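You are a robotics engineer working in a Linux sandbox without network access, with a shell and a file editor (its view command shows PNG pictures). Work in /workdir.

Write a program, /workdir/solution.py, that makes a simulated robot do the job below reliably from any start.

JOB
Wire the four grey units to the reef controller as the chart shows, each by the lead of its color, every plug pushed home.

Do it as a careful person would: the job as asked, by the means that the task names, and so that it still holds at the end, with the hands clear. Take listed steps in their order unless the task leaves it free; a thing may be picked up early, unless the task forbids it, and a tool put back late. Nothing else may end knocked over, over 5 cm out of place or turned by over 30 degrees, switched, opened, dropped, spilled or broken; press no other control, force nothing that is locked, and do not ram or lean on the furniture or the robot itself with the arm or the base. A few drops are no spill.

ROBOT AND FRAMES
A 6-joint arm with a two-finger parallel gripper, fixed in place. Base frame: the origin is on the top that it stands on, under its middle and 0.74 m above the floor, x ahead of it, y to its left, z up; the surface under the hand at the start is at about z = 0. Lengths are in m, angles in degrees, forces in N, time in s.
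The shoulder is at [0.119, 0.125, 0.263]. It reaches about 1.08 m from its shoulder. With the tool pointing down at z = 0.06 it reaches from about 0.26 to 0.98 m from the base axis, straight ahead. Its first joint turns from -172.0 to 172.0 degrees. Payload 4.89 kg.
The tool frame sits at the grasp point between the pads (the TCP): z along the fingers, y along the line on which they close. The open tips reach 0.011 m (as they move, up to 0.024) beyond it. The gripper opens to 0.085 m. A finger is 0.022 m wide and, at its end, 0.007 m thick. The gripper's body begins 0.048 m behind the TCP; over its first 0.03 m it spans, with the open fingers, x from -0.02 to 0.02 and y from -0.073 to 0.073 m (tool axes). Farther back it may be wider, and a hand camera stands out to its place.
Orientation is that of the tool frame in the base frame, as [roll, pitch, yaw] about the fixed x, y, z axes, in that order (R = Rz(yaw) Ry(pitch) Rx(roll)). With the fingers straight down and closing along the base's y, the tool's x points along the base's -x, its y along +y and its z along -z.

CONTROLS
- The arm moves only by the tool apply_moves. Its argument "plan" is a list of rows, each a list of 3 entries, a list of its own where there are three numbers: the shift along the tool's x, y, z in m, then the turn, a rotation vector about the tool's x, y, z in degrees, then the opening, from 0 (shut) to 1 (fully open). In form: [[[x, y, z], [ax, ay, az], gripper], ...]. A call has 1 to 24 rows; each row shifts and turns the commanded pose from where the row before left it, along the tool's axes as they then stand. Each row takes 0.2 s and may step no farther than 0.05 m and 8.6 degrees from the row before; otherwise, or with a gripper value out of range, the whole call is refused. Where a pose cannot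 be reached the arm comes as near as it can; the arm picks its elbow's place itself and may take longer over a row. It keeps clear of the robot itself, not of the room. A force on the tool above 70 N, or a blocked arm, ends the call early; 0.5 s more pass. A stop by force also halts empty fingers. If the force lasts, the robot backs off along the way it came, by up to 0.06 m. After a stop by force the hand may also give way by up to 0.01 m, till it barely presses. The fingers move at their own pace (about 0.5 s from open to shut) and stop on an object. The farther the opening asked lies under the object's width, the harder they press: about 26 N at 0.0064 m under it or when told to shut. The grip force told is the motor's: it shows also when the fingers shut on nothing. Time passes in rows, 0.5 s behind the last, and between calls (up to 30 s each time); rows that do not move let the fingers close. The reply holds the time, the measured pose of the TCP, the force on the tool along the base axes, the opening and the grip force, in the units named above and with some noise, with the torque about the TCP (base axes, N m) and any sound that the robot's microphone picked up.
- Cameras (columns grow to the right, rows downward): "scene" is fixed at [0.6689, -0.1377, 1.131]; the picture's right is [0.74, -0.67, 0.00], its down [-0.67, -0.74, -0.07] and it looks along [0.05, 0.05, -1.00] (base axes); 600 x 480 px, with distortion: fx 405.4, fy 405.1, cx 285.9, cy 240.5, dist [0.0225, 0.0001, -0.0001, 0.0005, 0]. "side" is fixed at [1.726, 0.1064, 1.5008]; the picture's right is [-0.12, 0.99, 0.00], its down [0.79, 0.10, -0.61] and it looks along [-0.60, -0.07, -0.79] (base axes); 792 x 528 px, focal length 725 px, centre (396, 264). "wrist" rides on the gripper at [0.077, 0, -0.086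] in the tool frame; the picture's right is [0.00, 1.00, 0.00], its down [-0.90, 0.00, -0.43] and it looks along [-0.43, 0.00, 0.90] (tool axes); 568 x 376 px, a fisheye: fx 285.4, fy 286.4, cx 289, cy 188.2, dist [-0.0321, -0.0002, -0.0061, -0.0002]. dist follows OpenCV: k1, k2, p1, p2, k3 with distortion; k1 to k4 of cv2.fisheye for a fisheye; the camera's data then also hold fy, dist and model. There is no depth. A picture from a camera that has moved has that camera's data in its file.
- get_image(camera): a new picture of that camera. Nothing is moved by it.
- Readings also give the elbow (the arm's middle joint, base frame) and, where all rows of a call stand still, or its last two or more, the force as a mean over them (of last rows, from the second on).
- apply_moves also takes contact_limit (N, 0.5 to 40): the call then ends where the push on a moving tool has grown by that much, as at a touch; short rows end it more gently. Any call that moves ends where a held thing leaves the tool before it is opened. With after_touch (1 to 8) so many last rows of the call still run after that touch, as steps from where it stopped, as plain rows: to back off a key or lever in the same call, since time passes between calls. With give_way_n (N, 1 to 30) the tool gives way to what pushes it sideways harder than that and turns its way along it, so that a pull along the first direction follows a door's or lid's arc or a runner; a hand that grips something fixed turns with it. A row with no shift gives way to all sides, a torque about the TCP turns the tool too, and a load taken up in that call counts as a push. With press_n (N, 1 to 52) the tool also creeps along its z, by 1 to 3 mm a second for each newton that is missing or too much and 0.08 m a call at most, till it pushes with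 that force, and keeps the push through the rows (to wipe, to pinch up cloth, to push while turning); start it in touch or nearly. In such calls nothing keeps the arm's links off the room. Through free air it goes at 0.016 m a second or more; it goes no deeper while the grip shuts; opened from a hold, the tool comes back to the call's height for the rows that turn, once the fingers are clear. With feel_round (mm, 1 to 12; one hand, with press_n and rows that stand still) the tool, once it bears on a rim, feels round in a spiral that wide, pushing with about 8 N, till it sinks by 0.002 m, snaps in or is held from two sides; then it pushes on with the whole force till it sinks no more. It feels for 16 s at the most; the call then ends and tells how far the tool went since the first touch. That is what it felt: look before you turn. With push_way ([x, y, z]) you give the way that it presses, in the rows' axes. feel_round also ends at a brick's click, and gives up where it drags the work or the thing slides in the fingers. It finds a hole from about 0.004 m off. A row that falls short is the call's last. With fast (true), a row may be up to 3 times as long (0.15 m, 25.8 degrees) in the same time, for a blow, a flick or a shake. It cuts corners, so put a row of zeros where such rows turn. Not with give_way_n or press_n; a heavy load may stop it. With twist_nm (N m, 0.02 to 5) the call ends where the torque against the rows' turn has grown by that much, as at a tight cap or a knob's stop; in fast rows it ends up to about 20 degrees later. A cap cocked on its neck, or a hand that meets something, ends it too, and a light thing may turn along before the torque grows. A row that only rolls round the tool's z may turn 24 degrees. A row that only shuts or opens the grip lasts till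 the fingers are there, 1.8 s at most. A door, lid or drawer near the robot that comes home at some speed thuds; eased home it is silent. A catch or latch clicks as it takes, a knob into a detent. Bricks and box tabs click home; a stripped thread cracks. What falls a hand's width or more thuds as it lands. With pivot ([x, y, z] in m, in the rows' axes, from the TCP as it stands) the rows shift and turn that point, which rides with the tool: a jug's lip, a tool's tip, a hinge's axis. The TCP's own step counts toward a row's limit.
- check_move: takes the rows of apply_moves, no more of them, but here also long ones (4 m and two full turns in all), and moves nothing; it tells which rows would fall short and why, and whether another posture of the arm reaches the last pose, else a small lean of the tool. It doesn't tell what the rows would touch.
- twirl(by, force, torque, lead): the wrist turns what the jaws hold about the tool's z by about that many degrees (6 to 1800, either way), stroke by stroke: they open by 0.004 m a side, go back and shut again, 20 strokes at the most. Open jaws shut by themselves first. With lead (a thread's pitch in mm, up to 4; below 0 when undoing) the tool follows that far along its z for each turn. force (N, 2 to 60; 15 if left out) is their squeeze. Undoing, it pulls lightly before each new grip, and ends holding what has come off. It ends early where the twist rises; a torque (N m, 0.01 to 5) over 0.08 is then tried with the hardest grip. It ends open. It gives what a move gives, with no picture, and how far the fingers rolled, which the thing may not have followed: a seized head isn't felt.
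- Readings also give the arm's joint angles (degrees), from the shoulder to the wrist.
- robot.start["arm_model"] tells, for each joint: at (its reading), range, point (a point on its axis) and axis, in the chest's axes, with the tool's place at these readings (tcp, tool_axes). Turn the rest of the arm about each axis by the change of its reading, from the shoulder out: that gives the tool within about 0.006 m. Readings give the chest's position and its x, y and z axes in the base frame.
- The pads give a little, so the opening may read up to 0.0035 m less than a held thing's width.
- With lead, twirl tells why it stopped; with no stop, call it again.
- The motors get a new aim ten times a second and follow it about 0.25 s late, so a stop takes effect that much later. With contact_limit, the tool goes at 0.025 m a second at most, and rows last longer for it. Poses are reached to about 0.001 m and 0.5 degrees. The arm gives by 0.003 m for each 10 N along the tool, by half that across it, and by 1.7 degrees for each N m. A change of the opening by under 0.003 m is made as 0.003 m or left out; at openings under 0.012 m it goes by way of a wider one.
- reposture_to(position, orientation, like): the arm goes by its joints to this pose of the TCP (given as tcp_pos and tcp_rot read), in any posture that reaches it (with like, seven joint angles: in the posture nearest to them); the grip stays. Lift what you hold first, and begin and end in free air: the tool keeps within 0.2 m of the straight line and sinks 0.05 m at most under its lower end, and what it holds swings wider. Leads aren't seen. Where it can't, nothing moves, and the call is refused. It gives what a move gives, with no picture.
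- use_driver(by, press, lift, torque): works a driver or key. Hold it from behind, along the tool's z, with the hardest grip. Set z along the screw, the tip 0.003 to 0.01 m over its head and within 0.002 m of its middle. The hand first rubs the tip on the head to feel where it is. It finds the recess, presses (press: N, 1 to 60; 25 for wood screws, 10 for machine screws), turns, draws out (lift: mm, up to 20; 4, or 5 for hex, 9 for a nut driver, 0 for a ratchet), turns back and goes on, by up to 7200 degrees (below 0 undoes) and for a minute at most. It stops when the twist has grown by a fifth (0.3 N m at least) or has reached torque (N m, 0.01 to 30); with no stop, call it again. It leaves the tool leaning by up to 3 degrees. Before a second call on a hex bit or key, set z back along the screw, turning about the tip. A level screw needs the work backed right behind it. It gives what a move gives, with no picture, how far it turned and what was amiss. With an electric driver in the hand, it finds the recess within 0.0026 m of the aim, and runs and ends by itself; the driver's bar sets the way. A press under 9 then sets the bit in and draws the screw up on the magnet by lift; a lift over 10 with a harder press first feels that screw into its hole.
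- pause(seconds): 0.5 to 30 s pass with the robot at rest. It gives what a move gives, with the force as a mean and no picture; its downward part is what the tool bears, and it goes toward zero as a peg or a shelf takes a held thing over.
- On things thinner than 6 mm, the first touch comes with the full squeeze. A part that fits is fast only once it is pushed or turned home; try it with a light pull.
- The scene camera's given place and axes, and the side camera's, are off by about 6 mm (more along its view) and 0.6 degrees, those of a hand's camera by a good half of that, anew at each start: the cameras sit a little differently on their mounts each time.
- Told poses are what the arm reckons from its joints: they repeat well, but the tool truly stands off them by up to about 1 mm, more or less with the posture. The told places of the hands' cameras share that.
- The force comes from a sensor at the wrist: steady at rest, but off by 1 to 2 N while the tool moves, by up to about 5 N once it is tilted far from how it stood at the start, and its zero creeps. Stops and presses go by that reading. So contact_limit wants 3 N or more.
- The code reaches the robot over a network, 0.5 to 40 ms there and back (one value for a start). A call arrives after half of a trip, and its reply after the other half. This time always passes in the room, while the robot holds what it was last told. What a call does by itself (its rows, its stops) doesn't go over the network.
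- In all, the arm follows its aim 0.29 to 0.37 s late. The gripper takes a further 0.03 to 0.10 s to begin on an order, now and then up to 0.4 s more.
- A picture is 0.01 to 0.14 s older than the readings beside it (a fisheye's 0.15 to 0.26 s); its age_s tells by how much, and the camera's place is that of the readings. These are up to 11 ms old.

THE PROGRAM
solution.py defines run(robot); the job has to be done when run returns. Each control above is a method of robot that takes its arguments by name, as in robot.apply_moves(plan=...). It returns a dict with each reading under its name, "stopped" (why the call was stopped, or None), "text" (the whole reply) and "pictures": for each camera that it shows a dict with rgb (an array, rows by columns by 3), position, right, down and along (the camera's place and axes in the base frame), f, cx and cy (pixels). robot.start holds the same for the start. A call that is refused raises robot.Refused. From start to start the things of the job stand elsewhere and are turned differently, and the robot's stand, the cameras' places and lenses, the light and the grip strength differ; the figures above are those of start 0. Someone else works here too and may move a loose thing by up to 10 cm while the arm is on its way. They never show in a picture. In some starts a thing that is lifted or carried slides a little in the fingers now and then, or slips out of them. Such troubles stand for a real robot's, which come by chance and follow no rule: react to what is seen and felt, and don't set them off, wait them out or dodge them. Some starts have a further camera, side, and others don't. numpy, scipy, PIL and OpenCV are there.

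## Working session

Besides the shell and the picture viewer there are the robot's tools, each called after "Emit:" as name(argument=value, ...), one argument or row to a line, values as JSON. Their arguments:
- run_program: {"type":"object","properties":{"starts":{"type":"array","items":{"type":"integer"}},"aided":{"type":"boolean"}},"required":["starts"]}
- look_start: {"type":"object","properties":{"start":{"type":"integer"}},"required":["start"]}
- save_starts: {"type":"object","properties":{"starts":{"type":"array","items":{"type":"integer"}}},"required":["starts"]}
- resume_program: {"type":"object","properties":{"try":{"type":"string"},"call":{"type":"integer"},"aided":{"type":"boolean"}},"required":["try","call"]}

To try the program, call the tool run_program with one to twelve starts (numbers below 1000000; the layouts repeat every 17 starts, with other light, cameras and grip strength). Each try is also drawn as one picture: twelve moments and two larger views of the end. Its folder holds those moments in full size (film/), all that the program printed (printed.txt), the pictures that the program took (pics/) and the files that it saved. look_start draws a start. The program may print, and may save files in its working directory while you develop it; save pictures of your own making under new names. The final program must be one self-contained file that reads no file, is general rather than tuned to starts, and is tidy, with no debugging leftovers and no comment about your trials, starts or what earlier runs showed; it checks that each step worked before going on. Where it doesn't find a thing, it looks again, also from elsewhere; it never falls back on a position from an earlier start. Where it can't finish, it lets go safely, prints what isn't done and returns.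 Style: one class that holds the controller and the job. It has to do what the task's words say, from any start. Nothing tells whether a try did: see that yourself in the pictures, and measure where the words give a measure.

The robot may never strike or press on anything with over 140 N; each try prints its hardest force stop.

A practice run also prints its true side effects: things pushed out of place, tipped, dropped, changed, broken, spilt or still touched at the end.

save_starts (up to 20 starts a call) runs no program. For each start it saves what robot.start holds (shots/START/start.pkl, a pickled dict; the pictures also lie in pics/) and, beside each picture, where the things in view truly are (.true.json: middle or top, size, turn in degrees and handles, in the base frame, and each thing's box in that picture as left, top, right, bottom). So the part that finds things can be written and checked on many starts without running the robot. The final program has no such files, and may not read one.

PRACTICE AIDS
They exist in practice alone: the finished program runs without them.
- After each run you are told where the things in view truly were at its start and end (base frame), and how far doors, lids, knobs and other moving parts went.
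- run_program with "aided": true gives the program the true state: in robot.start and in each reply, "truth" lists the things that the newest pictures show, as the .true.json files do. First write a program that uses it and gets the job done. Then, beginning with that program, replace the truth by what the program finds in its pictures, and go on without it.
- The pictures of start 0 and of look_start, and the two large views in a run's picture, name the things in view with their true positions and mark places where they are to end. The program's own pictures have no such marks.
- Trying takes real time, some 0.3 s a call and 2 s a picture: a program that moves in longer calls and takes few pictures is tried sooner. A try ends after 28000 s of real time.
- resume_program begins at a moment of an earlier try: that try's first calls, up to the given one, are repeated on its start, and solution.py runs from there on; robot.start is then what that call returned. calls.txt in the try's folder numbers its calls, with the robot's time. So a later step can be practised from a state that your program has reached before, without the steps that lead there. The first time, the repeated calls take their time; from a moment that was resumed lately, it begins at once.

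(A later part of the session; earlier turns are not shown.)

```bash
cd /workdir && cat src/b_arm.py src/c_plugs.py
```

```text
# ----------------------------------------------------------------- the arm

def measure_arm(start):
    """The lengths of the arm, and the place and axes of its camera in the tool frame."""
    model, camera = start["arm_model"], make_view(start["pictures"]["wrist"])
    points, axes = np.array(model["point"]), np.array(model["axis"])
    flat = points - np.outer(points @ axes[1], axes[1])
    tool = axes_of(pose_of(start))
    return SimpleNamespace(
        origin=points[0] + start["chest position"],
        upper=norm(flat[3] - flat[1]), fore=norm(flat[4] - flat[3]),
        offset=(points[5] - points[0]) @ axes[1], link=(points[5] - points[6]) @ axes[5],
        hand=(model["tcp"] - points[5]) @ axes[6], roll_limit=model["range"][6][1] - 3,
        eye=(camera.origin - start["tcp_pos"]) @ tool, eye_axes=tool.T @ camera.axes)


def posture(arm, poses):
    """For each pose: whether it is reached, the first joint, and balls that enclose the links."""
    poses = np.atleast_2d(poses)
    tcp, axes = poses[:, :3], axes_of(poses)
    fingers = axes[:, :, 2]
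    wrist = tcp - arm.hand * fingers
    out = wrist - arm.origin
    radius = np.maximum(norm(out[:, :2]), arm.offset)
    swing = np.arctan2(out[:, 1], out[:, 0]) - np.arcsin(arm.offset / radius)
    ahead = np.c_[np.cos(swing), np.sin(swing), 0 * swing]
    left = np.cross(UP, ahead)
    link = np.cross(fingers, left)
    link /= norm(link)[:, None]
    knuckle = wrist - arm.link * link
    far, high = ((knuckle - arm.origin) * ahead).sum(1), knuckle[:, 2] - arm.origin[2]
    fold = (far ** 2 + high ** 2 - arm.upper ** 2 - arm.fore ** 2) / (2 * arm.upper * arm.fore)
    bend = np.arccos(np.clip(fold, -1, 1))
    lean = np.arctan2(far, high) - np.arctan2(arm.fore * np.sin(bend), arm.upper + arm.fore * fold)
    elbow = arm.origin + arm.upper * (np.sin(lean)[:, None] * ahead + np.cos(lean)[:, None] * UP)
    roll = np.degrees(np.arccos(np.clip(-(link * axes[:, :, 0]).sum(1), -1, 1)))
    reached = ((radius > arm.offset + 0.03) & (np.abs(np.degrees(bend) - 88) < 74)
               & (roll < arm.roll_limit) & (np.abs((fingers * left).sum(1)) < 0.9))

    def rod(first, second, thickness, count):
        centres = np.linspace(first, second, count, axis=1)
        return np.dstack([centres, np.full(centres.shape[:2], thickness)])

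    rim = [arm.origin + 0.18 * left + 0.04 * (np.cos(a) * ahead + np.sin(a) * UP)
           for a in np.arange(8) * np.pi / 4]
    inner = np.hstack([rod(arm.origin + 0.05 * left, arm.origin + 0.145 * left, 0.061, 3),
                       rod(arm.origin + 0.138 * left, elbow + 0.138 * left, 0.055, 12)]
                      + [rod(rim[k], rim[k + 4], 0.024, 2) for k in range(4)])
    outer = np.hstack([rod(elbow + 0.03 * left, elbow + 0.15 * left, 0.064, 4),
                       rod(elbow + 0.007 * left, knuckle - 0.127 * left, 0.043, 13),
                       rod(knuckle - 0.145 * left, knuckle, 0.044, 5),
                       rod(knuckle - 0.02 * link, wrist, 0.044, 4),
                       rod(wrist - 0.02 * fingers, tcp - 0.09 * fingers, 0.043, 7)])
    hand = np.dstack([tcp[:, None] + HAND[:, :3] @ axes.transpose(0, 2, 1),
                      np.broadcast_to(HAND[:, 3], (len(tcp), len(HAND)))])
    return SimpleNamespace(reached=reached, swing=np.degrees(swing),
                           inner=inner, outer=outer, hand=hand)


def sweep(arm, first, second):
    """Close-set poses from one pose to another, round the arm's first axis."""
    ends = np.array([first, second], float)
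    facing = posture(arm, ends).swing + 180
    ends[:, 3] = facing + wrap(ends[:, 3] - facing)
    count = int(max(norm(ends[1, :3] - ends[0, :3]) / 0.01, np.abs(ends[1, 3:] - ends[0, 3:]).max() / 4))
    flat = ends[:, :2] - arm.origin[:2]
    ends[:, :2] = np.c_[norm(flat), np.arctan2(flat[:, 1], flat[:, 0])]
    path = np.linspace(*ends, count + 2)
    path[:, :2] = arm.origin[:2] + path[:, :1] * np.c_[np.cos(path[:, 1]), np.sin(path[:, 1])]
    return path


def line(first, second):
    """Close-set poses on the straight line from one pose to another."""
    second = np.r_[second[:3], first[3] + wrap(second[3] - first[3]), second[4:]]
    return np.linspace(first, second, int(norm(second[:3] - first[:3]) / 0.01) + 3)


def within_reach(arm, pose):
    """The pose, leaning outward and then drawn in as far as it takes to reach it."""
    out = pose[:2] - arm.origin[:2]
    side = np.arctan2(out[1], out[0]) - np.radians(pose[3])
    share = np.linspace(0, 1, 10)[:, None]
    poses = np.tile(pose, (20, 1)).astype(float)
    poses[:, 4:] = 45 * np.array([np.cos(side), np.sin(side)])
    poses[:10, 4:] = share * poses[:10, 4:] + (1 - share) * pose[4:]
    poses[10:, :2] -= 0.25 * share * out
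    spare = poses + np.r_[0.02 * out, 0.0, 0.0, 0.0, 0.0]
    return poses[(posture(arm, poses).reached & posture(arm, spare).reached).argmax()]


def rows_along(poses, opening):
    """Rows of a plan that lead from each pose to the next."""
    axes = Rotation.from_matrix(axes_of(poses))
    back = axes[:-1].inv()
    return [[shift.tolist(), spin.tolist(), opening / FULL_OPENING] for shift, spin in
            zip(back.apply(np.diff(poses[:, :3], axis=0)), (back * axes[1:]).as_rotvec(degrees=True))]


def plans_along(path, opening, pace, ramp):
    """Plans that follow a path; each gathers and loses speed over ramp rows."""
    axes = Rotation.from_matrix(axes_of(path))
    effort = np.maximum(norm(np.diff(path[:, :3], axis=0)) / pace,
                        np.degrees((axes[:-1].inv() * axes[1:]).magnitude()) / 8.0)
    along = np.r_[0.0, np.cumsum(effort + 1e-9)]
    calls = int(np.ceil(along[-1] / (23 - ramp)))
    steps = np.convolve(np.ones(int(np.ceil(along[-1] / calls))), np.ones(ramp))
    shares = np.r_[0.0, np.cumsum(steps) / steps.sum(), 1.0, 1.0]
    return [rows_along(np.stack([np.interp((call + shares) * along[-1] / calls, along, column)
                                 for column in path.T], 1), opening) for call in range(calls)]


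def lowered(thing, styles, floor):
    """Poses with the fingertips round a thing, down to its underside but above the floor.

    A style is a heading, pitch and roll against the thing. Also gives the height of the tips.
    """
    poses = np.c_[np.tile(thing[:3], (len(styles), 1)), styles + thing[3:]]
    axes = axes_of(poses)
    corner = FINGER * np.abs(axes[:, 2, 0]) + (PLUG_OPENING / 2 + 0.007) * np.abs(axes[:, 2, 1])
    poses[:, 2] = heights = np.maximum(thing[2] - BODY[2], floor + corner)
    return backed_off(poses, TIP), heights


def grip_poses(plug, floor):
    """Poses that grip a plug, best first, and how awkward each is."""
    styles = grid((0, -6, 6, -12, 12), (8, 14, 20, 26, 32, 38, 3, -8, -18, -28), (0, -6, 6, -12, 12))
    poses, heights = lowered(plug, styles, floor)
    shallow = heights - plug[2] + BODY[2]
    cost = norm((styles - [0, 8, 0]) / [10, 15, 12]) + (shallow / 0.007) ** 2 + 3 * (styles[:, 1] < 0)
    order = [index for index in np.argsort(cost) if shallow[index] < 0.0105]
    return poses[order], cost[order]


def backed_off(poses, distance):
    """The poses drawn back along the fingers."""
    poses = np.array(poses)
    poses[..., :3] -= distance * axes_of(poses)[..., 2]
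    return poses


def chart_grips(place):
    """Poses that hold the chart by the middle of its top edge, the most upright first."""
    edge = to_base(place, on_board(0.0, CHART_HEIGHT - 0.012))
    return np.array([np.r_[edge, place[2] + about, pitch, roll] for pitch in (0, 8, -8, 16, -16, 24, -24)
                     for about, roll in ((0, -CHART_LEAN), (180, CHART_LEAN))])


# --------------------------------------------------------------- the leads

def finger_boxes(pose, width):
    axes = axes_of(pose)
    return [(pose[:3] + axes @ [0, side * (width / 2 + out), z], axes, np.array(half))
            for side in (-1, 1) for out, z, half in ((0.0045, 0.003, (0.012, 0.005, 0.023)),
                                                     (0.007, -0.035, (0.014, 0.014, 0.024)),
                                                     (0.03, -0.05, (0.02, 0.03, 0.028)))]


def add_tints(view, row, fingers, others):
    """Adds to a view how much of each lead's colour each pixel shows, and what lies before it.

    The fingers and the other boxes hide what is behind them.
    """
    pixels = np.dstack(np.meshgrid(*map(np.arange, view.rgb.shape[1::-1])))
    view.rays = rays_of(view, pixels)
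    to_table = view.origin[2] / np.maximum(-view.rays[..., 2], 0.05)
    to_row = ray_range(view.origin, view.rays, row_boxes(row))
    view.range = np.minimum(to_table, to_row)
    spots = to_local(row, view.origin + view.rays * view.range[..., None])[..., :2]
    view.known = in_picture(view, pixels, 2) & np.isinf(ray_range(view.origin, view.rays, fingers))
    view.bench = (view.known & ((spots > TABLE[0]) & (spots < TABLE[1])).all(-1)
                  & (ray_range(view.origin, view.rays, others, 0.005) > view.range))
    smooth = cv2.GaussianBlur(view.rgb.astype(np.float32), (0, 0), 0.6)
    table = view.bench & np.isinf(to_row)
    white = np.median(smooth[table if table.sum() > 2000 else view.known], 0)
    hue, saturation, value = cv2.split(cv2.cvtColor(smooth / (white + 1), cv2.COLOR_RGB2HSV))
    saturation *= np.clip(value / 0.3, 0, 1)
    view.tints = {colour: np.clip((saturation / full - 0.25) / 0.55, 0, 1) * (np.abs(wrap(hue - middle)) < spread)
                  for colour, (middle, spread, full) in TINTS.items()}
    return view


def lead_points(view, colours):
    """The points of the bench at which the view shows these colours."""
    marked = view.bench & (sum(view.tints[colour] for colour in colours) > 0.6)
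    return view.origin + view.rays[marked] * (view.range[marked][:, None] - 0.003)


@cache
def plug_parts():
    """Points round a plug's body, its strain relief with the first bit of cord, and its pin."""
    corner = grid(*[(0, 1)] * 3)[1:]
    body = grid(*[(-1, 1)] * 3)[:, None] * (BODY + 0.0037 * (corner / norm(corner)[:, None] - 1))
    angles = np.arange(8) * np.pi / 4

    def cone(*ends):
        return np.vstack([np.c_[np.full(8, x), r * np.cos(angles), r * np.sin(angles)] for x, r in ends])

    return (body.reshape(-1, 3), cone((-0.01, 0.0052), (-0.028, 0.0019)),
            cone((BODY[0], 0.0025), (BODY[0] + 0.01, 0.0025)))


def outline_distance(view, plug, pixels):
    """How many pixels outside the coloured outline of a plug at that pose each pixel lies."""
    axes, distances = axes_of(plug), []
    for part in plug_parts():
        corners = project(view, plug[:3] + part @ axes.T)
        hull = corners[cv2.convexHull(corners.astype(np.float32), returnPoints=False)[:, 0]]
        normals = (np.roll(hull, -1, 0) - hull)[:, ::-1] * [1, -1]
        normals /= norm(normals)[:, None] + 1e-9
        distances.append((pixels @ normals.T - (hull * normals).sum(1)).max(1))
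    body, tail, pin = distances
    pin_in_front = (view.origin - plug[:3]) @ axes[:, 0] > BODY[0]
    return np.maximum(np.minimum(body, tail), -pin if pin_in_front else -np.inf)


def fit_plug(views, colour, guess, spread):
    """The pose of a plug whose outline fits the views, and how well it does, up to 1.

    The spread tells how far it may be off, along and about the guess's own axes.
    """
    windows = []
    for view in views:
        scale = view.focal[0] / norm(guess[:3] - view.origin)
        span = np.arange(-int(0.04 * scale), int(0.04 * scale) + 1, max(1, round(scale / 1100)))
        pixels = np.round(project(view, guess[:3])) + grid(span, span)
        pixels = pixels[in_picture(view, pixels) & (outline_distance(view, guess, pixels) < 0.009 * scale)]
        at = tuple(pixels.astype(int).T[::-1])
        known = view.known[at] & (view.range[at] > norm(guess[:3] - view.origin) - 0.03)
        known &= sum(tint[at] for name, tint in view.tints.items() if name != colour) < 0.3
        if known.sum() < 30:
            return guess, 0.0
        windows.append((view, scale, pixels[known], view.tints[colour][at][known]))

    def placed(change):
        change = change[:6] * spread
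        return guess + np.r_[axes_of(guess) @ change[:3], change[3:]]

    def misfit(change, soft):
        errors = [change]
        for view, scale, pixels, tint in windows:
            outside = outline_distance(view, placed(change), pixels) - 0.3 * change[6]
            errors.append(2 * (0.5 - 0.5 * np.tanh(outside / max(1.0, soft * scale)) - tint))
        return np.concatenate(errors)

    change = np.zeros(7)
    for soft in (0.0025, 0.0):
        change = least_squares(misfit, change, args=(soft,), method="lm", ftol=1e-3, max_nfev=80).x
    scores = []
    for view, scale, pixels, tint in windows:
        outside = outline_distance(view, placed(change), pixels) - 0.3 * change[6]
        inner, rim = outside < -0.5, (outside > 1) & (outside < 2 + 0.002 * scale)
        scores.append(tint[inner].sum() / (inner.sum() + 5) - tint[rim].sum() / (rim.sum() + 1))
    return placed(change), min(scores)


def find_plugs(view, colour):
    """The poses of the plugs of a colour that lie on the bench in a view, likeliest first."""
    tint = (view.tints[colour] * view.bench).astype(np.float32)
    levels = np.clip(np.round(2 * np.log2(0.004 * view.focal[0] / view.range)), 1, 7)
    cores = np.zeros(tint.shape, bool)
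    for level in np.unique(levels[tint > 0.5]):
        cores |= (levels == level) & (cv2.GaussianBlur(tint, (0, 0), 2 ** (level / 2)) > 0.68)
    labels, count = ndimage.label(cores & (view.range < 0.8))
    found = []
    for label in 1 + np.argsort(-np.bincount(labels.ravel())[1:count + 1])[:5]:
        rays, ranges = view.rays[labels == label], view.range[labels == label]
        height = np.median(view.origin[2] + rays[:, 2] * ranges) + BODY[2]
        points = view.origin + rays * ((height - view.origin[2]) / rays[:, 2:])
        if len(points) < 6:
            continue
        along = np.linalg.svd(points - points.mean(0), full_matrices=False)[2][0]
        heading = np.degrees(np.arctan2(along[1], along[0]))
        found.append(max((fit_plug([view], colour, np.r_[points.mean(0), heading + about, 0, 0],
                                   [0.004, 0.004, 0.001, 15, 1, 0]) for about in (0, 180)),
                         key=lambda fit: fit[1]))
    return [plug for plug, score in sorted(found, key=lambda fit: -fit[1]) if score > 0.65]


def finger_room(view, plug):
    """The pose by a plug where the fingers get lowest, and the height of what lies under them."""
    span = np.arange(-0.03, 0.0305, 0.001)
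    points = grid(span, span, [0.0])
    pixels = project(view, plug[:3] + points @ turn(plug[3]).T - 0.002 * UP)
    tint = ndimage.map_coordinates(sum(view.tints.values()), pixels.T[::-1], order=1)
    taken = ((tint > 0.5) & (outline_distance(view, plug, pixels) > 1.5)).reshape(len(span), -1)
    thick = ndimage.binary_opening(taken, cv2.getStructuringElement(cv2.MORPH_ELLIPSE, (9, 9)))
    heights = np.where(thick, 2 * BODY[2], CORD * taken).ravel()
    shifts = grid((-0.001, 0.002), (0.0, -0.0025, 0.0025), [0.0])
    floors = [np.sort(heights[(np.abs(points - shift) < [FINGER + 0.001, PLUG_OPENING / 2 + 0.008, 1]).all(1)
                              & (np.abs(points[:, 1]) > 0.0075)])[-8] for shift in shifts]
    return shifted(plug, axes_of(plug) @ shifts[np.argmin(floors)]), min(floors)


def cord_spots(view, colour):
    """Poses, both ways round, along a lead's cord where it lies straight, level and alone."""
    own, every = lead_points(view, [colour]), lead_points(view, TINTS)
    spots = []
    for point in own[np.unique(own // 0.01, axis=0, return_index=True)[1]]:
        near = every[norm(every - point) < 0.02]
        if len(near) > 10:
            _, spread, ways = np.linalg.svd((near - near.mean(0)) / len(near) ** 0.5, full_matrices=False)
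            if spread[0] > 0.009 and spread[1] < 0.0022 and abs(ways[0, 2]) < 0.3:
                heading = np.degrees(np.arctan2(ways[0, 1], ways[0, 0]))
                spots += [np.r_[near.mean(0), heading + about, 0, 0] for about in (0, 180)]
    return spots


def covered(view, colour):
    """How many pixels of a lead's cord other leads hide in a view."""
    own = (view.tints[colour] * view.bench).astype(np.float32)
    bridged = own
    for angle in np.arange(12) * np.pi / 12:
        x, y = round(7 * np.cos(angle)), round(7 * np.sin(angle))
        stroke = cv2.line(np.zeros((15, 15), np.uint8), (7 - x, 7 - y), (7 + x, 7 + y), 1)
        bridged = np.maximum(bridged, cv2.morphologyEx(own, cv2.MORPH_CLOSE, stroke))
    return (bridged * (sum(view.tints.values()) - view.tints[colour])).sum()


def line_colours(view, chart):
    """How much of each colour, in the order of TINTS, the view shows on each line of the chart."""
    bars = on_board(np.arange(-0.06, 0.09, 0.003), chart_lines()[:, None] - 0.006)
    pixels = np.moveaxis(project(view, to_base(chart, bars)), -1, 0)[::-1]
    return np.array([ndimage.map_coordinates(ndimage.maximum_filter(tint, 5), pixels, order=1).mean(1)
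                     for tint in view.tints.values()]).T


def assigned(scores):
    """The best column for each row, no two alike, and the lead over the next best choice."""
    rows = range(len(scores))
    ranked = sorted(((scores[rows, order].sum(), order) for order in permutations(rows)), reverse=True)
    return ranked[0][1], ranked[0][0] - ranked[1][0]
```

```bash
cd /workdir && cat src/d_2setup.py; cat forces.py sb.sh show.py
```

```text
    def find_bench(self):
        """Finds the row of housings and the chart, looking round from where the hand is."""
        fixed = [make_view(picture) for picture in self.robot.start["pictures"].values()]
        top = within_reach(self.arm, np.r_[self.pose[:2], 0.46, self.pose[3], 0, 0])
        wrist = top[:3] - self.arm.hand * axes_of(top)[:, 2]
        facing = posture(self.arm, top).swing[0] + 180
        self.follow(line(self.pose, top))
        views = []
        for pitch, headings in ((10, (-110, 0, 110)), (45, (135, 45, -45, -135))):
            for heading in headings:
                path = sweep(self.arm, self.pose, np.r_[self.pose[:3], facing + heading, pitch, 0])
                path[:, :3] = wrist + self.arm.hand * axes_of(path)[:, :, 2]
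                path[0, :3] = self.pose[:3]
                self.follow(path)
                views.append(make_view(self.picture()))
            rows = search_pattern(fixed + views, row_pattern(0.011), (-0.2, -0.9), (1.0, 0.9),
                                  np.arange(0.0, 360.0, 4.0))
            row_score, self.row = best_place(fixed + views, row_pattern(0.004), rows)
            behind = to_base(self.row, [0, 0.3, 0])[:2]
            charts = search_pattern(fixed + views, chart_pattern(0.018), behind - 0.3, behind + 0.3,
                                    self.row[2] + np.arange(-40.0, 41.0, 4.0))
            chart_score, self.chart = best_place(fixed + views, chart_pattern(0.006), charts)
            self.note(row_score, self.row, chart_score, self.chart)
            if row_score > 0.6 and chart_score > 0.5:
                self.opening = PLUG_OPENING
                return
        self.row = self.chart = None
        raise RuntimeError("the controller and the chart aren't in sight")

    def look_at_chart(self, aside=0.0):
        """Takes a view of the chart and measures its place anew."""
        about = self.chart[2] - self.row[2]
        self.aim_at(to_local(self.row, to_base(self.chart, on_board(0.0, 0.11))),
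                    turn(about) @ [aside, -0.22, 0.26], about)
        view = self.view()
        places = search_pattern([view], chart_pattern(0.018), self.chart[:2] - 0.15, self.chart[:2] + 0.15,
                                self.chart[2] + np.arange(-40.0, 41.0, 4.0))
        score, place = best_place([view], chart_pattern(0.004), [self.chart] + places[:2])
        self.note(score, place, place - self.chart)
        if score < 0.5:
            raise RuntimeError("the chart isn't where it was")
        self.chart = place
        return view

    def locate_sockets(self):
        """Measures the row's place and the camera's mount on the sockets; returns the views."""
        pictures = []
        for looks in (((0.17, 0), (0.0, 0), (-0.17, 0), (-0.13, -130), (0.13, 130)),
                      ((0.2, 150), (0.0, 110), (-0.2, -150), (0.0, -60))):
            for x, heading in looks:
                with suppress(RuntimeError):
                    self.aim_at([x, 0, 0.045], [0, -0.14, 0.17], heading)
                    pictures.append(self.picture())
            mount, row, misfits = fit_rings(pictures, self.row)
            self.note(mount * 1000, row, len(misfits), np.median(misfits))
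            if (misfits < 0.6).sum() >= 18:
                self.mount, self.row = mount, row
                return [make_view(picture, mount) for picture in pictures]
        raise RuntimeError("the sockets can't be made out")

    def read_chart(self, row_views):
        """Reads which lead goes to which unit and port, by the labels on the housings."""
        for aside in (0.0, 0.1, -0.1):
            view = self.look_at_chart(aside)
            labels = match_labels(view, self.chart, row_views, self.row)
            choices, leads = zip(*map(assigned, (line_colours(view, self.chart),
                                                 labels[:, UNITS], labels[:, PORTS])))
            self.note(choices, np.array(leads))
            if min(leads) > 0.2:
                self.wiring = {list(TINTS)[colour]: (PORTS[port], UNITS[unit])
                               for colour, unit, port in zip(*choices)}
                return
        raise RuntimeError("the chart can't be read")

    # ---------------------------------------------------------- the chart

    def make_room(self):
        """Sets the chart aside if the shoulder would meet it as the arm swings along the bench."""
        over_bench = to_base(self.row, grid(np.linspace(-0.48, 0.48, 25), (-0.02, 0.1), [0.3]))
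        balls = posture(self.arm, [within_reach(self.arm, np.r_[point, self.row[2] + 90, 8, 0])
                                   for point in over_bench]).inner.reshape(-1, 4)
        if gap_to(balls, chart_boxes(self.chart)) > 0.022:
            return
        leads = np.zeros((0, 3))
        for side in (0.38, -0.38):
            with suppress(RuntimeError):
                self.aim_at([side, 0.15, 0], [0, 0, 0.45])
                leads = np.vstack([leads, lead_points(self.view(), TINTS)])
        self.look_at_chart()
        foot = grid((-1, 1), (-1, 1), [0]) * np.r_[CHART_FOOT, 0]
        rear = max(0.46, to_local(self.row, to_base(self.chart, foot))[:, 1].max() + 0.002)
        board = on_board(*grid(np.linspace(-0.21, 0.21, 15), np.linspace(0.06, CHART_HEIGHT, 9)).T)
        moves = grid(np.arange(-0.3, 0.301, 0.01), np.arange(-0.1, 0.101, 0.02), (0, -10, 10))
        for move in moves[np.argsort(norm(moves / [1, 0.5, 150]))]:
            place = self.chart + turn(self.row[2]) @ move
            x, y, _ = to_local(self.row, to_base(place, foot)).T
            if (np.abs(x).max() < 0.55 and y.min() > 0.12 and y.max() < rear
                    and gap_to(balls, chart_boxes(place)) > 0.033
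                    and gap_to(np.c_[to_base(place, board), np.zeros(len(board))], STAND) > 0.005
                    and (np.abs(to_local(place, leads)[:, :2]) < CHART_FOOT + 0.008).all(1).sum() < 10
                    and len(self.chart_holds(place))):
                self.move_chart(place)
                return
        raise RuntimeError("there is no room to set the chart aside")

    def chart_holds(self, place):
        """The pairs of grips, of the chart where it stands and at a place, that the arm can take."""
        room = []
        for end in (self.chart, place):
            grips = chart_grips(end)
            room += [gap_to(posture(self.arm, grips).outer, chart_boxes(end)),
                     self.clearance(grips, mind_chart=False),
                     self.clearance(backed_off(grips, HOVER), mind_chart=False)]
        return np.stack([chart_grips(self.chart), chart_grips(place)], 1)[np.min(room, 0) > 0.012]

    def move_chart(self, place):
        """Carries the chart by its top edge to a place, and looks whether it stands there."""
        self.note(self.chart, place)
        holds = self.chart_holds(place)
        grip, goal = holds[self.travel(backed_off(holds[:, 0], HOVER))]
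        self.note(grip, goal)
        self.set_opening(0.05)
        if self.chart_home is None:
            self.chart_home = self.chart
        try:
            if not self.glide(grip, contact_limit=5) or not 0.001 < self.set_opening(0.0) < 0.008:
                raise RuntimeError("the chart's edge wasn't gripped")
            self.follow(line(self.pose, shifted(grip, 0.008 * UP)), pace=0.004)
            self.follow(line(self.pose, shifted(goal, 0.008 * UP)), pace=0.012, ramp=4)
            self.glide(goal, pace=0.003, contact_limit=8)
        finally:
            if not self.opening:
                self.chart = self.chart + np.r_[(self.pose - grip)[:2], wrap(self.pose[3] - grip[3])]
            self.set_opening(0.05)
            self.glide(backed_off(self.pose, HOVER))
            self.opening = PLUG_OPENING
        self.look_at_chart()
        if norm(self.chart[:2] - place[:2]) > 0.015:
            raise RuntimeError("the chart doesn't stand where it was put")

    def restore_chart(self):
        """Puts the chart back if it was set aside."""
        for _ in range(3):
            if self.chart_home is None:
                return
            with suppress(RuntimeError):
                self.look_at_chart()
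                away = self.chart - self.chart_home
                if norm(away[:2]) > 0.015:
                    self.move_chart(self.chart_home + away * 0.006 / norm(away[:2]))
                self.chart_home = None
import sys,glob,re
for d in sorted(glob.glob(f'runs/{sys.argv[1]}_start*')):
    out=[];F=[];prev=None;snap=False;c='?'
    for l in open(d+'/log.txt'):
        m=re.search(r'push_home: (\S+) \[\s*(\S+)\s+(\S+)\s+([^\]\s]+)',l)
        if ' pick:' in l: c=l.split()[2][0]
        if m:
            F.append((float(m[1]),-float(m[3])))
            if snap: out.append(f"{c}{max(f[1] for f in F[-3:]):.0f}@{F[-2][0] if len(F)>1 else 0:.0f}/{F[-1][0]:.0f}"); F=[]; snap=False
        if 'snap' in l: snap=True
    print(d[5:],*out)
for d in runs/$1_start*; do echo "== $d"; grep -E "SETBACK|stopped|pop|thud|pinch_cord:|FAULT" $d/log.txt | sed -e 's/; the commanded pose[^[]*//' -e 's/the force on the tool changed by as much as was asked/CONTACT/' -e 's/  */ /g' | cut -c1-${2:-170}; done
import sys
from solution import *
import lib
D=lib.dev(sys.argv[1]); ims=[]
for a in sys.argv[2:]:
    t=a.endswith('t'); k=min(range(len(D['pics'])),key=lambda i:abs(D['pics'][i]['clock']-float(a.rstrip('t')))); p=D['pics'][k]
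    im=lib.tint_im(lib.view_of(p)) if t else p['p']['rgb'].copy()
    cv2.putText(im,f"{k} {p['clock']:.0f}",(5,20),0,0.6,(255,255,255),2); ims.append(im)
lib.sheet(ims,2 if len(ims)<5 else 3,scale=1 if len(ims)<5 else 0.85)
```

```bash
cd /workdir && python forces.py 014; grep -h inhand runs/014_start*/log.txt | awk '{$1="";$2="";$3="";print}' | sed 's/np.float64//g; s/array//g' | head -50; cat runs/016*/printed.txt | head -20; cat runs/015*/printed.txt | head -20
```

```text
014_start10 b9@2/0 b16@2/-0 y11@3/1 y9@3/1 r35@4/-2 r21@4/1 g18@4/1 g11@4/1
014_start11 b20@3/-1 b26@4/-0 y21@4/-0 y18@1/-0 r21@4/0 r11@4/1 g15@2/-0 g22@3/1
014_start14 b21@3/0 b16@4/1 y16@4/-0 y22@4/-0 r19@4/0 r14@2/-0 g21@4/1 g17@4/1
014_start15 b12@4/2 b8@2/0 y11@5/2 y15@4/0 r27@2/-0 r15@2/0 g9@4/1 g11@4/1
014_start16 b13@1/-1 b21@0/-1 y22@3/-1 y17@2/-1 r15@2/0 r15@2/-1 g32@2/-1 g14@3/-0
014_start2 y18@1/0 y17@1/-0 b16@2/-0 b14@2/-0 r11@3/1 r11@4/1 g16@4/0 g8@3/0
014_start3 b52@3/13 b9@3/1 y9@4/1 y10@4/1 r15@2/0 r12@4/2 g16@4/1 g8@4/1
014_start4 y14@2/-0 y18@4/-0 r22@1/-1 r22@4/-0 b9@3/1 b16@1/-1 g11@2/-0 g18@4/0
014_start5 b30@3/-0 b36@1/-1 y11@3/-0 y15@4/1 r11@4/1 r13@2/0 g22@4/-0 g20@4/-0
014_start8 y19@1/-0 y20@4/1 b24@3/-1 b11@2/-0 g18@4/0 g11@1/-0 r33@1/-2 r22@3/-0
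014_start9 y23@4/-0 y11@4/2 b18@4/-0 b31@3/-0 g17@4/-0 g17@4/1 r23@1/-0 r10@3/1
   ('blue', ([-0.1, 0.1, -0.1]), 'tilt', (0.0), 'w', 0.0127)
   ('blue', ([-0. , 0. , -0.1]), 'tilt', (0.0), 'w', 0.0127)
   ('yellow', ([0.6, 0.7, 0.1]), 'tilt', (0.0), 'w', 0.0127)
   ('yellow', ([ 0.5, -0.2, -0.1]), 'tilt', (0.0), 'w', 0.0133)
   ('red', ([ 0.9, -0.1, -0.1]), 'tilt', (1.0), 'w', 0.0127)
   ('red', ([ 0.1, 0.3, -0.7]), 'tilt', (0.0), 'w', 0.0127)
   ('green', ([1. , 0.3, 0.1]), 'tilt', (0.0), 'w', 0.0127)
   ('green', ([ 1. , -0.2, 0.2]), 'tilt', (0.0), 'w', 0.0133)
   ('blue', ([-0.5, -0.2, -0.3]), 'tilt', (-3.0), 'w', 0.0129)
   ('blue', ([ 0.8, -0.6, 0.1]), 'tilt', (0.0), 'w', 0.0133)
   ('yellow', ([ 0.2, 0. , -0.2]), 'tilt', (0.0), 'w', 0.0129)
   ('yellow', ([ 0.1, 0.1, -0.4]), 'tilt', (0.0), 'w', 0.0129)
   ('red', ([ 0.4, -0.3, -0.4]), 'tilt', (-5.0), 'w', 0.0129)
   ('red', ([-0.1, -0.2, 0.3]), 'tilt', (0.0), 'w', 0.0129)
   ('green', ([ 0.3, 0.5, -0.2]), 'tilt', (0.0), 'w', 0.0133)
   ('green', ([ 0.2, 0.1, -1.7]), 'tilt', (-7.0), 'w', 0.0129)
   ('blue', ([ 1.4, -0.5, 0.7]), 'tilt', (-6.0), 'w', 0.0127)
   ('blue', ([1.6, 0.1, 0.4]), 'tilt', (0.0), 'w', 0.0133)
   ('yellow', ([ 1.7, -0. , 0.1]), 'tilt', (0.0), 'w', 0.0127)
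   ('yellow', ([ 1.1, -0.4, 0.2]), 'tilt', (0.0), 'w', 0.0127)
   ('red', ([ 1.6, -0.6, 0.9]), 'tilt', (-3.0), 'w', 0.0127)
   ('red', ([6.1, 0.6, 0.4]), 'tilt', (-3.0), 'w', 0.0127)
   ('green', ([ 2.2, -0.6, 1.6]), 'tilt', (0.0), 'w', 0.0133)
   ('green', ([ 2.1, -0.5, 0. ]), 'tilt', (0.0), 'w', 0.0127)
   ('blue', ([ 1.1, -0.2, 2.2]), 'tilt', (0.0), 'w', 0.0128)
   ('blue', ([ 0.3, -0.3, -0. ]), 'tilt', (-2.0), 'w', 0.0128)
   ('yellow', ([1.4, 0.5, 0.4]), 'tilt', (0.0), 'w', 0.0128)
   ('yellow', ([ 1.6, -0.6, 0.5]), 'tilt', (0.0), 'w', 0.0128)
   ('red', ([ 1.8, -0. , 0.6]), 'tilt', (-6.0), 'w', 0.0128)
   ('red', ([ 1.9, -0.6, 0.5]), 'tilt', (0.0), 'w', 0.0128)
   ('green', ([ 1.8, -0.3, -0.6]), 'tilt', (1.0), 'w', 0.0128)
   ('green', ([ 1.6, -0.3, -0.5]), 'tilt', (2.0), 'w', 0.0128)
   ('blue', ([ 0.6, -0.6, 0.9]), 'tilt', (-3.0), 'w', 0.0128)
   ('blue', ([0.2, 0.2, 0.3]), 'tilt', (0.0), 'w', 0.0131)
   ('yellow', ([ 1. , -0. , 0.1]), 'tilt', (0.0), 'w', 0.0128)
   ('yellow', ([ 0.7, -0.3, 0.2]), 'tilt', (0.0), 'w', 0.0131)
   ('red', ([ 0.9, -0.2, -0.2]), 'tilt', (-3.0), 'w', 0.0128)
   ('red', ([4.7, 0. , 0.8]), 'tilt', (0.0), 'w', 0.0128)
   ('green', ([ 0.4, -0.4, 0.4]), 'tilt', (-9.0), 'w', 0.0128)
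   ('green', ([ 0.3, -0.6, 0.3]), 'tilt', (1.0), 'w', 0.0131)
   ('yellow', ([ 0.8, -0.3, 0.2]), 'tilt', (0.0), 'w', 0.0127)
   ('yellow', ([0.2, 0.1, 2.7]), 'tilt', (-1.0), 'w', 0.0127)
   ('blue', ([ 0.7, -0. , -0. ]), 'tilt', (0.0), 'w', 0.0127)
   ('blue', ([ 1.1, -0.6, -0.2]), 'tilt', (0.0), 'w', 0.0132)
   ('red', ([ 1. , -0.7, 0.5]), 'tilt', (0.0), 'w', 0.0127)
   ('red', ([ 1.2, -0.8, -0.2]), 'tilt', (0.0), 'w', 0.0132)
   ('green', ([ 1.5, 0.2, -0.1]), 'tilt', (0.0), 'w', 0.0127)
   ('green', ([ 1.2, -0.4, -0.3]), 'tilt', (0.0), 'w', 0.0132)
   ('blue', ([0.6, 0. , 0.2]), 'tilt', (1.0), 'w', 0.013)
   ('blue', ([ 0.9, -0.2, 2. ]), 'tilt', (3.0), 'w', 0.013)
0 0 0 m4:ok 20 @-0 21s m3:FAIL 2 @3 6s
0 -3 0 m4:ok 21 @-1 24s m3:FAIL 1 @4 16s
1 -6 1 m4:ok 23 @-2 21s m3:FAIL 3 @7 10s
-1 6 -1 m4:ok 21 @-1 21s m3:ok 3 @-3 16s
1.5 0 2 m4:ok 21 @0 20s m3:FAIL 2 @3 9s
-2.5 0 0 m4:ok 16 @-1 20s m3:FAIL 2 @2 8s
2.5 0 0 m4:FAIL 17 @13 10s m3:FAIL 2 @2 10s
0 10 0 m4:ok 21 @-1 23s m3:ok 1 @-4 8s
-4 0 0 m4:ok 19 @-0 20s m3:FAIL 2 @2 10s
0 -10 0 m4:ok 29 @-1 21s m3:FAIL 2 @6 17s
0 0 0 m2:ok 18 @1 m1:ok 26 @-2 m0:ok 28 @-2
0 3 0 m2:ok 16 @-1 m1:ok 23 @2 m0:ok 20 @-2
0 -3 0 m2:ok 33 @2 m1:FAIL 16 @11 m0:FAIL 16 @11
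1 -6 1 m2:FAIL 18 @11 m1:FAIL 19 @11 m0:FAIL 19 @11
-1 6 -1 m2:ok 25 @-3 m1:ok 23 @-2 m0:ok 36 @-0
1.5 0 2 m2:FAIL 17 @11 m1:FAIL 18 @11 m0:FAIL 18 @11
-1.5 0 0 m2:ok 17 @-2 m1:ok 20 @-0 m0:FAIL 37 @3
0 -10 0 m2:FAIL 38 @9 m1:FAIL 44 @9 m0:FAIL 37 @8
```

```bash
cd /workdir && cat t23.py lib.py; sed -n 1,70p runs/014_start9/log.txt | cut -c1-170
```

```text
from solution import *
import lib,glob,re,pickle
R=[]
for d in sorted(glob.glob('runs/014_start*')):
    D=lib.dev(d[5:]); L=open(d+'/log.txt').read().split('\n'); P=D['pics']
    for k,p in enumerate(P):
        if 'in_hand' in p['tag'] and 'measure' in P[k-1]['tag'] and 'measure' in P[k-2]['tag']:
            l=[l for l in L if l.startswith(f"{P[k-1]['clock']:6.1f} measure_plug")][0]; c=l.split()[2]
            n=[float(x) for x in re.findall(r'-?\d+\.?\d*',l.split(c)[1])]; est=np.r_[to_base(p['row'],n[:3]),n[3:6]]
            q=min(true_plugs(P[k-1]['truth']),key=lambda a:norm(a[1][:3]-est[:3]))[1]
            l=[l for l in L if l.startswith(f"{p['clock']:6.1f} plug_in: inhand")][0].replace('float64','')
            h=[float(x) for x in re.findall(r'-?\d+\.?\d*',l.split('inhand')[1])]
            e=(q[:3]-est[:3])@turn(est[3])*1000
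            R.append(dict(run=d,c=c,a=P[k-2],b=P[k-1],h=p,est=est,true=q,inhand=h))
            if abs(h[2])>1.1 or abs(h[3])>4 or abs(q[4])>3 or h[0]>3: print(d[9:],c,'true-est',e.round(1),'z',q[2].round(4),est[2],'tilt',q[4],est[4].round(1),'| inhand',h[:4])
pickle.dump(R,open('meas14.pkl','wb'))
import numpy as np, cv2, pickle, json, os
from scipy.spatial.transform import Rotation as Rot
IDS=[0,1,2,3,4,5,6,7,8,9,10,11,12,14,15,16]
def start(i): return pickle.load(open(f'/workdir/shots/{i}/start.pkl','rb'))
def truth(i):
    th={}
    for c in ['scene','side','wrist']:
        f=f'/workdir/shots/{i}/pics/000_{c}.true.json'
        if os.path.exists(f):
            for t in json.load(open(f))['things']: th[(t['name'],tuple(t['centre']))]=t
    return list(th.values())
def loadpic(path):
    p=json.load(open(path[:-4]+'.json')); p['rgb']=cv2.imread(path)[:,:,::-1].copy(); return p
class Cam:
    def __init__(s,p):
        s.rgb=p['rgb']; s.pos=np.array(p['position'],float)
        R=np.array([p['right'],p['down'],p['along']],float).T
        u,_,vt=np.linalg.svd(R); s.R=u@vt
        s.f=np.array([p['f'],p.get('fy',p['f'])]); s.c=np.array([p['cx'],p['cy']])
        s.model=p.get('model'); s.d=np.array(p.get('dist',np.zeros(5)),float)
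    def project(s,P):
        q=(np.asarray(P,float)-s.pos)@s.R
        if s.model=='fisheye':
            r=np.hypot(q[...,0],q[...,1])+1e-12; t=np.arctan2(r,q[...,2]); t=np.minimum(t,1.4); t2=t*t
            k=s.d; g=t*(1+t2*(k[0]+t2*(k[1]+t2*(k[2]+t2*k[3]))))/r
            xy=q[...,:2]*g[...,None]
        else:
            z=np.maximum(q[...,2],1e-3); x=q[...,0]/z; y=q[...,1]/z; r2=x*x+y*y; k=s.d
            g=1+r2*(k[0]+r2*(k[1]+r2*k[4]))
            xy=np.stack([x*g+2*k[2]*x*y+k[3]*(r2+2*x*x),y*g+k[2]*(r2+2*y*y)+2*k[3]*x*y],-1)
        return xy*s.f+s.c
    def sample(s,P):
        uv=s.project(P).astype(np.float32)
        return cv2.remap(s.rgb,uv[...,0],uv[...,1],cv2.INTER_LINEAR)
    def rays(s,uv):
        xy=(np.asarray(uv,float)-s.c)/s.f
        if s.model=='fisheye':
            rd=np.linalg.norm(xy,axis=-1)+1e-12; t=rd.copy(); k=s.d
            for _ in range(12):
                t2=t*t; t=np.minimum(rd/(1+t2*(k[0]+t2*(k[1]+t2*(k[2]+t2*k[3])))),1.4)
            q=np.concatenate([xy*(np.sin(t)/rd)[...,None],np.cos(t)[...,None]],-1)
        else:
            u=cv2.undistortPoints(xy.reshape(-1,1,2),np.eye(3),s.d).reshape(xy.shape)
            q=np.concatenate([u,np.ones(u.shape[:-1]+(1,))],-1); q/=np.linalg.norm(q,axis=-1,keepdims=True)
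        return q@s.R.T
    def on_z(s,uv,z):
        d=s.rays(uv); return s.pos+d*((z-s.pos[2])/d[...,2])[...,None]
def sheet(ims,w,path='/workdir/v/a.png',scale=1):
    ims=list(ims); H=max(i.shape[0] for i in ims); W=max(i.shape[1] for i in ims)
    ims=[np.pad(i if i.ndim==3 else np.dstack([i]*3),((0,H-i.shape[0]),(0,W-i.shape[1]),(0,0))) for i in ims]
    while len(ims)%w: ims.append(ims[0]*0)
    im=np.vstack([np.hstack(ims[j:j+w]) for j in range(0,len(ims),w)])
    if scale!=1: im=cv2.resize(im,None,fx=scale,fy=scale,interpolation=cv2.INTER_CUBIC if scale>1 else cv2.INTER_AREA)
    cv2.imwrite(path,im[:,:,::-1])
import copy
from scipy.optimize import least_squares
np.set_printoptions(precision=4,suppress=True,linewidth=200)
Z=np.array([0,0,1.])
def cc(c,cal):
    d=copy.copy(c); d.pos=c.pos+c.R@cal[:3]; d.R=c.R@Rot.from_rotvec(cal[3:6]).as_matrix(); return d
def ring(cam,X,e,R=0.008,search=0.012):
    px=0.00025; n=int((search+R*1.35)/px); g=np.arange(-n,n+1)*px
    S,H=np.meshgrid(g,-g); G=X+S[...,None]*e+H[...,None]*Z
    im=cam.sample(G).astype(np.float32).mean(2)
    m=int(R*1.35/px); r=np.hypot(S,H)[n-m:n+m+1,n-m:n+m+1]
    t=cv2.GaussianBlur(((r<R)&(r>0.003)).astype(np.float32),(0,0),3)
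    sc=cv2.matchTemplate(im,t,cv2.TM_CCOEFF_NORMED); j,i=np.unravel_index(sc[1:-1,1:-1].argmax(),(sc.shape[0]-2,)*2); j+=1;i+=1
    di=0.5*(sc[j,i-1]-sc[j,i+1])/(sc[j,i-1]-2*sc[j,i]+sc[j,i+1]-1e-9); dj=0.5*(sc[j-1,i]-sc[j+1,i])/(sc[j-1,i]-2*sc[j,i]+sc[j+1,i]-1e-9)
    Y=X+(i+di+m-n)*px*e-(j+dj+m-n)*px*Z
    return cam.project(Y),sc[j,i]
def dev(run): return pickle.load(open(f'/workdir/runs/{run}/dev.pkl','rb'))
def view_of(p,seated=True):
    import solution as S
    sb=[S.box(p['row'],S.SOCKETS[k]-[0,0.02,0],[0.0065,0.02,0.0065]) for k in p['seated']]
    return S.add_tints(S.make_view(p['p'],p['mount']),p['row'],S.finger_boxes(p['pose'],p['width']),S.chart_boxes(p['chart'])+S.STAND+sb)
def tint_im(v):
    t=v.tints; im=np.dstack([t['red']+t['yellow'],t['green']+t['yellow'],t['blue']])*255; im[~v.known]=im[~v.known]*0.5+50; return im.clip(0,255).astype(np.uint8)
   5.8 picture: pic 0 run/run/find_bench
   9.9 picture: pic 1 run/run/find_bench
  13.9 picture: pic 2 run/run/find_bench
  13.9 find_bench: 0.9138 [ 0.6084 -0.0298 45.1041] 0.7302 [ 0.4558  0.2562 33.8366]
  37.4 picture: pic 3 run/run/locate_sockets
  39.9 picture: pic 4 run/run/locate_sockets
  42.5 picture: pic 5 run/run/locate_sockets
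  48.1 picture: pic 6 run/run/locate_sockets
  59.1 picture: pic 7 run/run/locate_sockets
  59.1 locate_sockets: [ 2.796  -1.0276 -3.223   3.9932 -1.1081  1.5488] [ 0.608  -0.0275 45.052 ] 35 0.1322
  67.7 picture: pic 8 read_chart/look_at_chart
  67.7 look_at_chart: 0.7739 [ 0.4528  0.2592 33.8366] [-0.003  0.003  0.   ]
  67.7 read_chart: ((0, 1, 2, 3), (0, 1, 2, 3), (1, 3, 0, 2)) [2.     0.791  0.4307]
  75.8 picture: pic 9 wire_one_plug/choose_plug
  75.8 sightings: blue [0.4076 0.1422 0.0067] -1 0.0 0.1462
  75.8 sightings: blue [0.3528 0.1471 0.0067] -2 0.0 0.5465
  75.8 sightings: yellow [0.3078 0.119  0.0067] -13 0.0 0.1358
  75.8 sightings: yellow [0.4478 0.0787 0.0067] -5 0.0 0.7915
  79.6 picture: pic 10 wire_one_plug/measure_plug
  82.1 picture: pic 11 wire_one_plug/measure_plug
  82.1 measure_plug: yellow [0.3078 0.1183 0.0089] [122.0675   1.3462   0.    ] 0.9317 0.0
  90.1 pick: yellow [0. 8. 0.] [-0.1899 -0.2734  0.7349] [ 1.9785  0.     19.2245] 0.0131 [-0.6  0.4  0.3]
  90.1 wire_one_plug: landing 0.218 1.0
 112.5 picture: pic 12 wire_one_plug/plug_in/in_hand
 112.5 plug_in: inhand ('yellow', array([ 0. , -0.1,  2.2]), 'tilt', np.float64(1.0), 'w', 0.0128)
 115.2 push_home: 9.0 [-0.0026 -2.8284  0.3   ] [-0.1343  0.0072  0.01  ]
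 116.4 push_home: 7.5 [-2.0554 -5.3014  4.6   ] [-0.0777  0.0496  0.07  ]
 117.6 push_home: 6.7 [ -3.1206 -10.3209   3.5   ] [-0.1908  0.0921  0.1   ]
 118.8 push_home: 5.5 [ -2.5578 -13.4327   4.3   ] [-0.1272  0.085   0.07  ]
 120.0 push_home: 4.8 [ -3.0561 -17.1799   3.2   ] [-0.3535  0.0569  0.08  ]
 121.2 push_home: 3.6 [ -3.7681 -22.5533   1.4   ] [-0.5091  0.0712  0.09  ]
 122.4 apply: None ['heard: snap'] [  0.6359  -0.0263   0.0639 134.8763   6.8     -0.1986] [12.7, -15.4, 1.4]
 122.4 push_home: -0.2 [ -1.928  -20.7165   1.1   ] [-0.3606  0.064   0.08  ]
 129.7 picture: pic 13 wire_one_plug/choose_plug
 129.7 sightings: yellow [ 0.2269 -0.0718  0.0071] -35 0.0 0.5083
 132.4 picture: pic 14 wire_one_plug/measure_plug
 134.7 picture: pic 15 wire_one_plug/measure_plug
 134.7 measure_plug: yellow [ 0.2269 -0.0717  0.0083] [100.1827   0.291    0.    ] 0.94 0.0
 142.7 pick: yellow [0. 8. 0.] [ 0.5313  0.0841 -0.0954] [ 1.5779 -0.     20.5063] 0.0128 [-0.5  0.4  0.5]
 150.7 picture: pic 16 wire_one_plug/plug_in/in_hand
 150.7 plug_in: inhand ('yellow', array([0.1, 0.2, 0. ]), 'tilt', np.float64(0.0), 'w', 0.0128)
 153.3 push_home: 8.7 [-1.2037 -1.7667  0.3   ] [-0.0919 -0.0211  0.02  ]
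 154.6 push_home: 7.4 [-1.4886 -4.0292 -0.1   ] [-0.1626  0.0355  0.05  ]
 155.8 push_home: 5.9 [ 0.5588 -7.6373 -1.3   ] [-0.2263 -0.0422 -0.03  ]
 157.0 push_home: 4.5 [  0.6971 -11.0315  -2.1   ] [-0.2616 -0.0068 -0.01  ]
 158.2 apply: None ['heard: snap'] [  0.7764   0.1119   0.0625 134.9129   7.4      0.0992] [6.9, -7.3, -1.4]
 158.2 push_home: 1.9 [ -0.363  -10.3941  -1.7   ] [-0.3182  0.0356  0.02  ]
 166.2 picture: pic 17 wire_one_plug/choose_plug
 166.2 sightings: blue [0.4072 0.1424 0.0066] -1 0.0 0.1513
 166.2 sightings: blue [0.3525 0.1471 0.0066] -2 0.0 0.5454
 169.0 picture: pic 18 wire_one_plug/measure_plug
 172.5 picture: pic 19 wire_one_plug/measure_plug
 172.5 measure_plug: blue [0.4076 0.1421 0.0082] [134.4687   0.7155   0.    ] 0.9408 0.0
 180.5 pick: blue [0. 8. 0.] [0.5531 0.0492 0.2046] [ 1.9425 -0.     20.8492] 0.0131 [-0.5  0.3  0.2]
 180.5 wire_one_plug: landing -0.138 -1.0
 207.4 picture: pic 20 wire_one_plug/plug_in/in_hand
 207.4 plug_in: inhand ('blue', array([-0.2,  0.3, -0.1]), 'tilt', np.float64(0.0), 'w', 0.0128)
 210.1 push_home: 13.0 [-0.3535  0.071   0.3   ] [-0.0637 -0.0353  0.    ]
 211.3 push_home: 10.6 [-1.5585 -3.1099 -0.4   ] [-0.1061 -0.0211  0.02  ]
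 212.5 push_home: 9.4 [-1.7024 -5.9382 -0.7   ] [-0.1909  0.0072  0.04  ]
 213.7 push_home: 6.5 [-1.4192 -5.5141 -1.1   ] [-0.1414  0.0001  0.04  ]
 214.9 push_home: 5.6 [-1.9172 -8.8371 -2.3   ] [-0.2616  0.0073  0.06  ]
 216.1 push_home: 4.6 [ -0.3658 -13.5054  -3.4   ] [-0.3818  0.0145  0.01  ]
 217.3 push_home: 3.7 [ -0.7233 -17.8184  -3.9   ] [-0.4879  0.0499  0.03  ]
 218.6 apply: None ['heard: snap'] [  0.6658   0.0035   0.0624 135.2117   6.7      0.0993] [9.0, -10.0, -3.3]
 218.6 push_home: -0.2 [ -0.7903 -13.7879  -3.    ] [-0.3324 -0.0351  0.    ]
 226.0 picture: pic 21 wire_one_plug/choose_plug
 226.0 sightings: blue [-0.1358 -0.0887  0.0069] 55 0.5 1.1405
 229.5 picture: pic 22 wire_one_plug/measure_plug
 231.9 picture: pic 23 wire_one_plug/measure_plug
```

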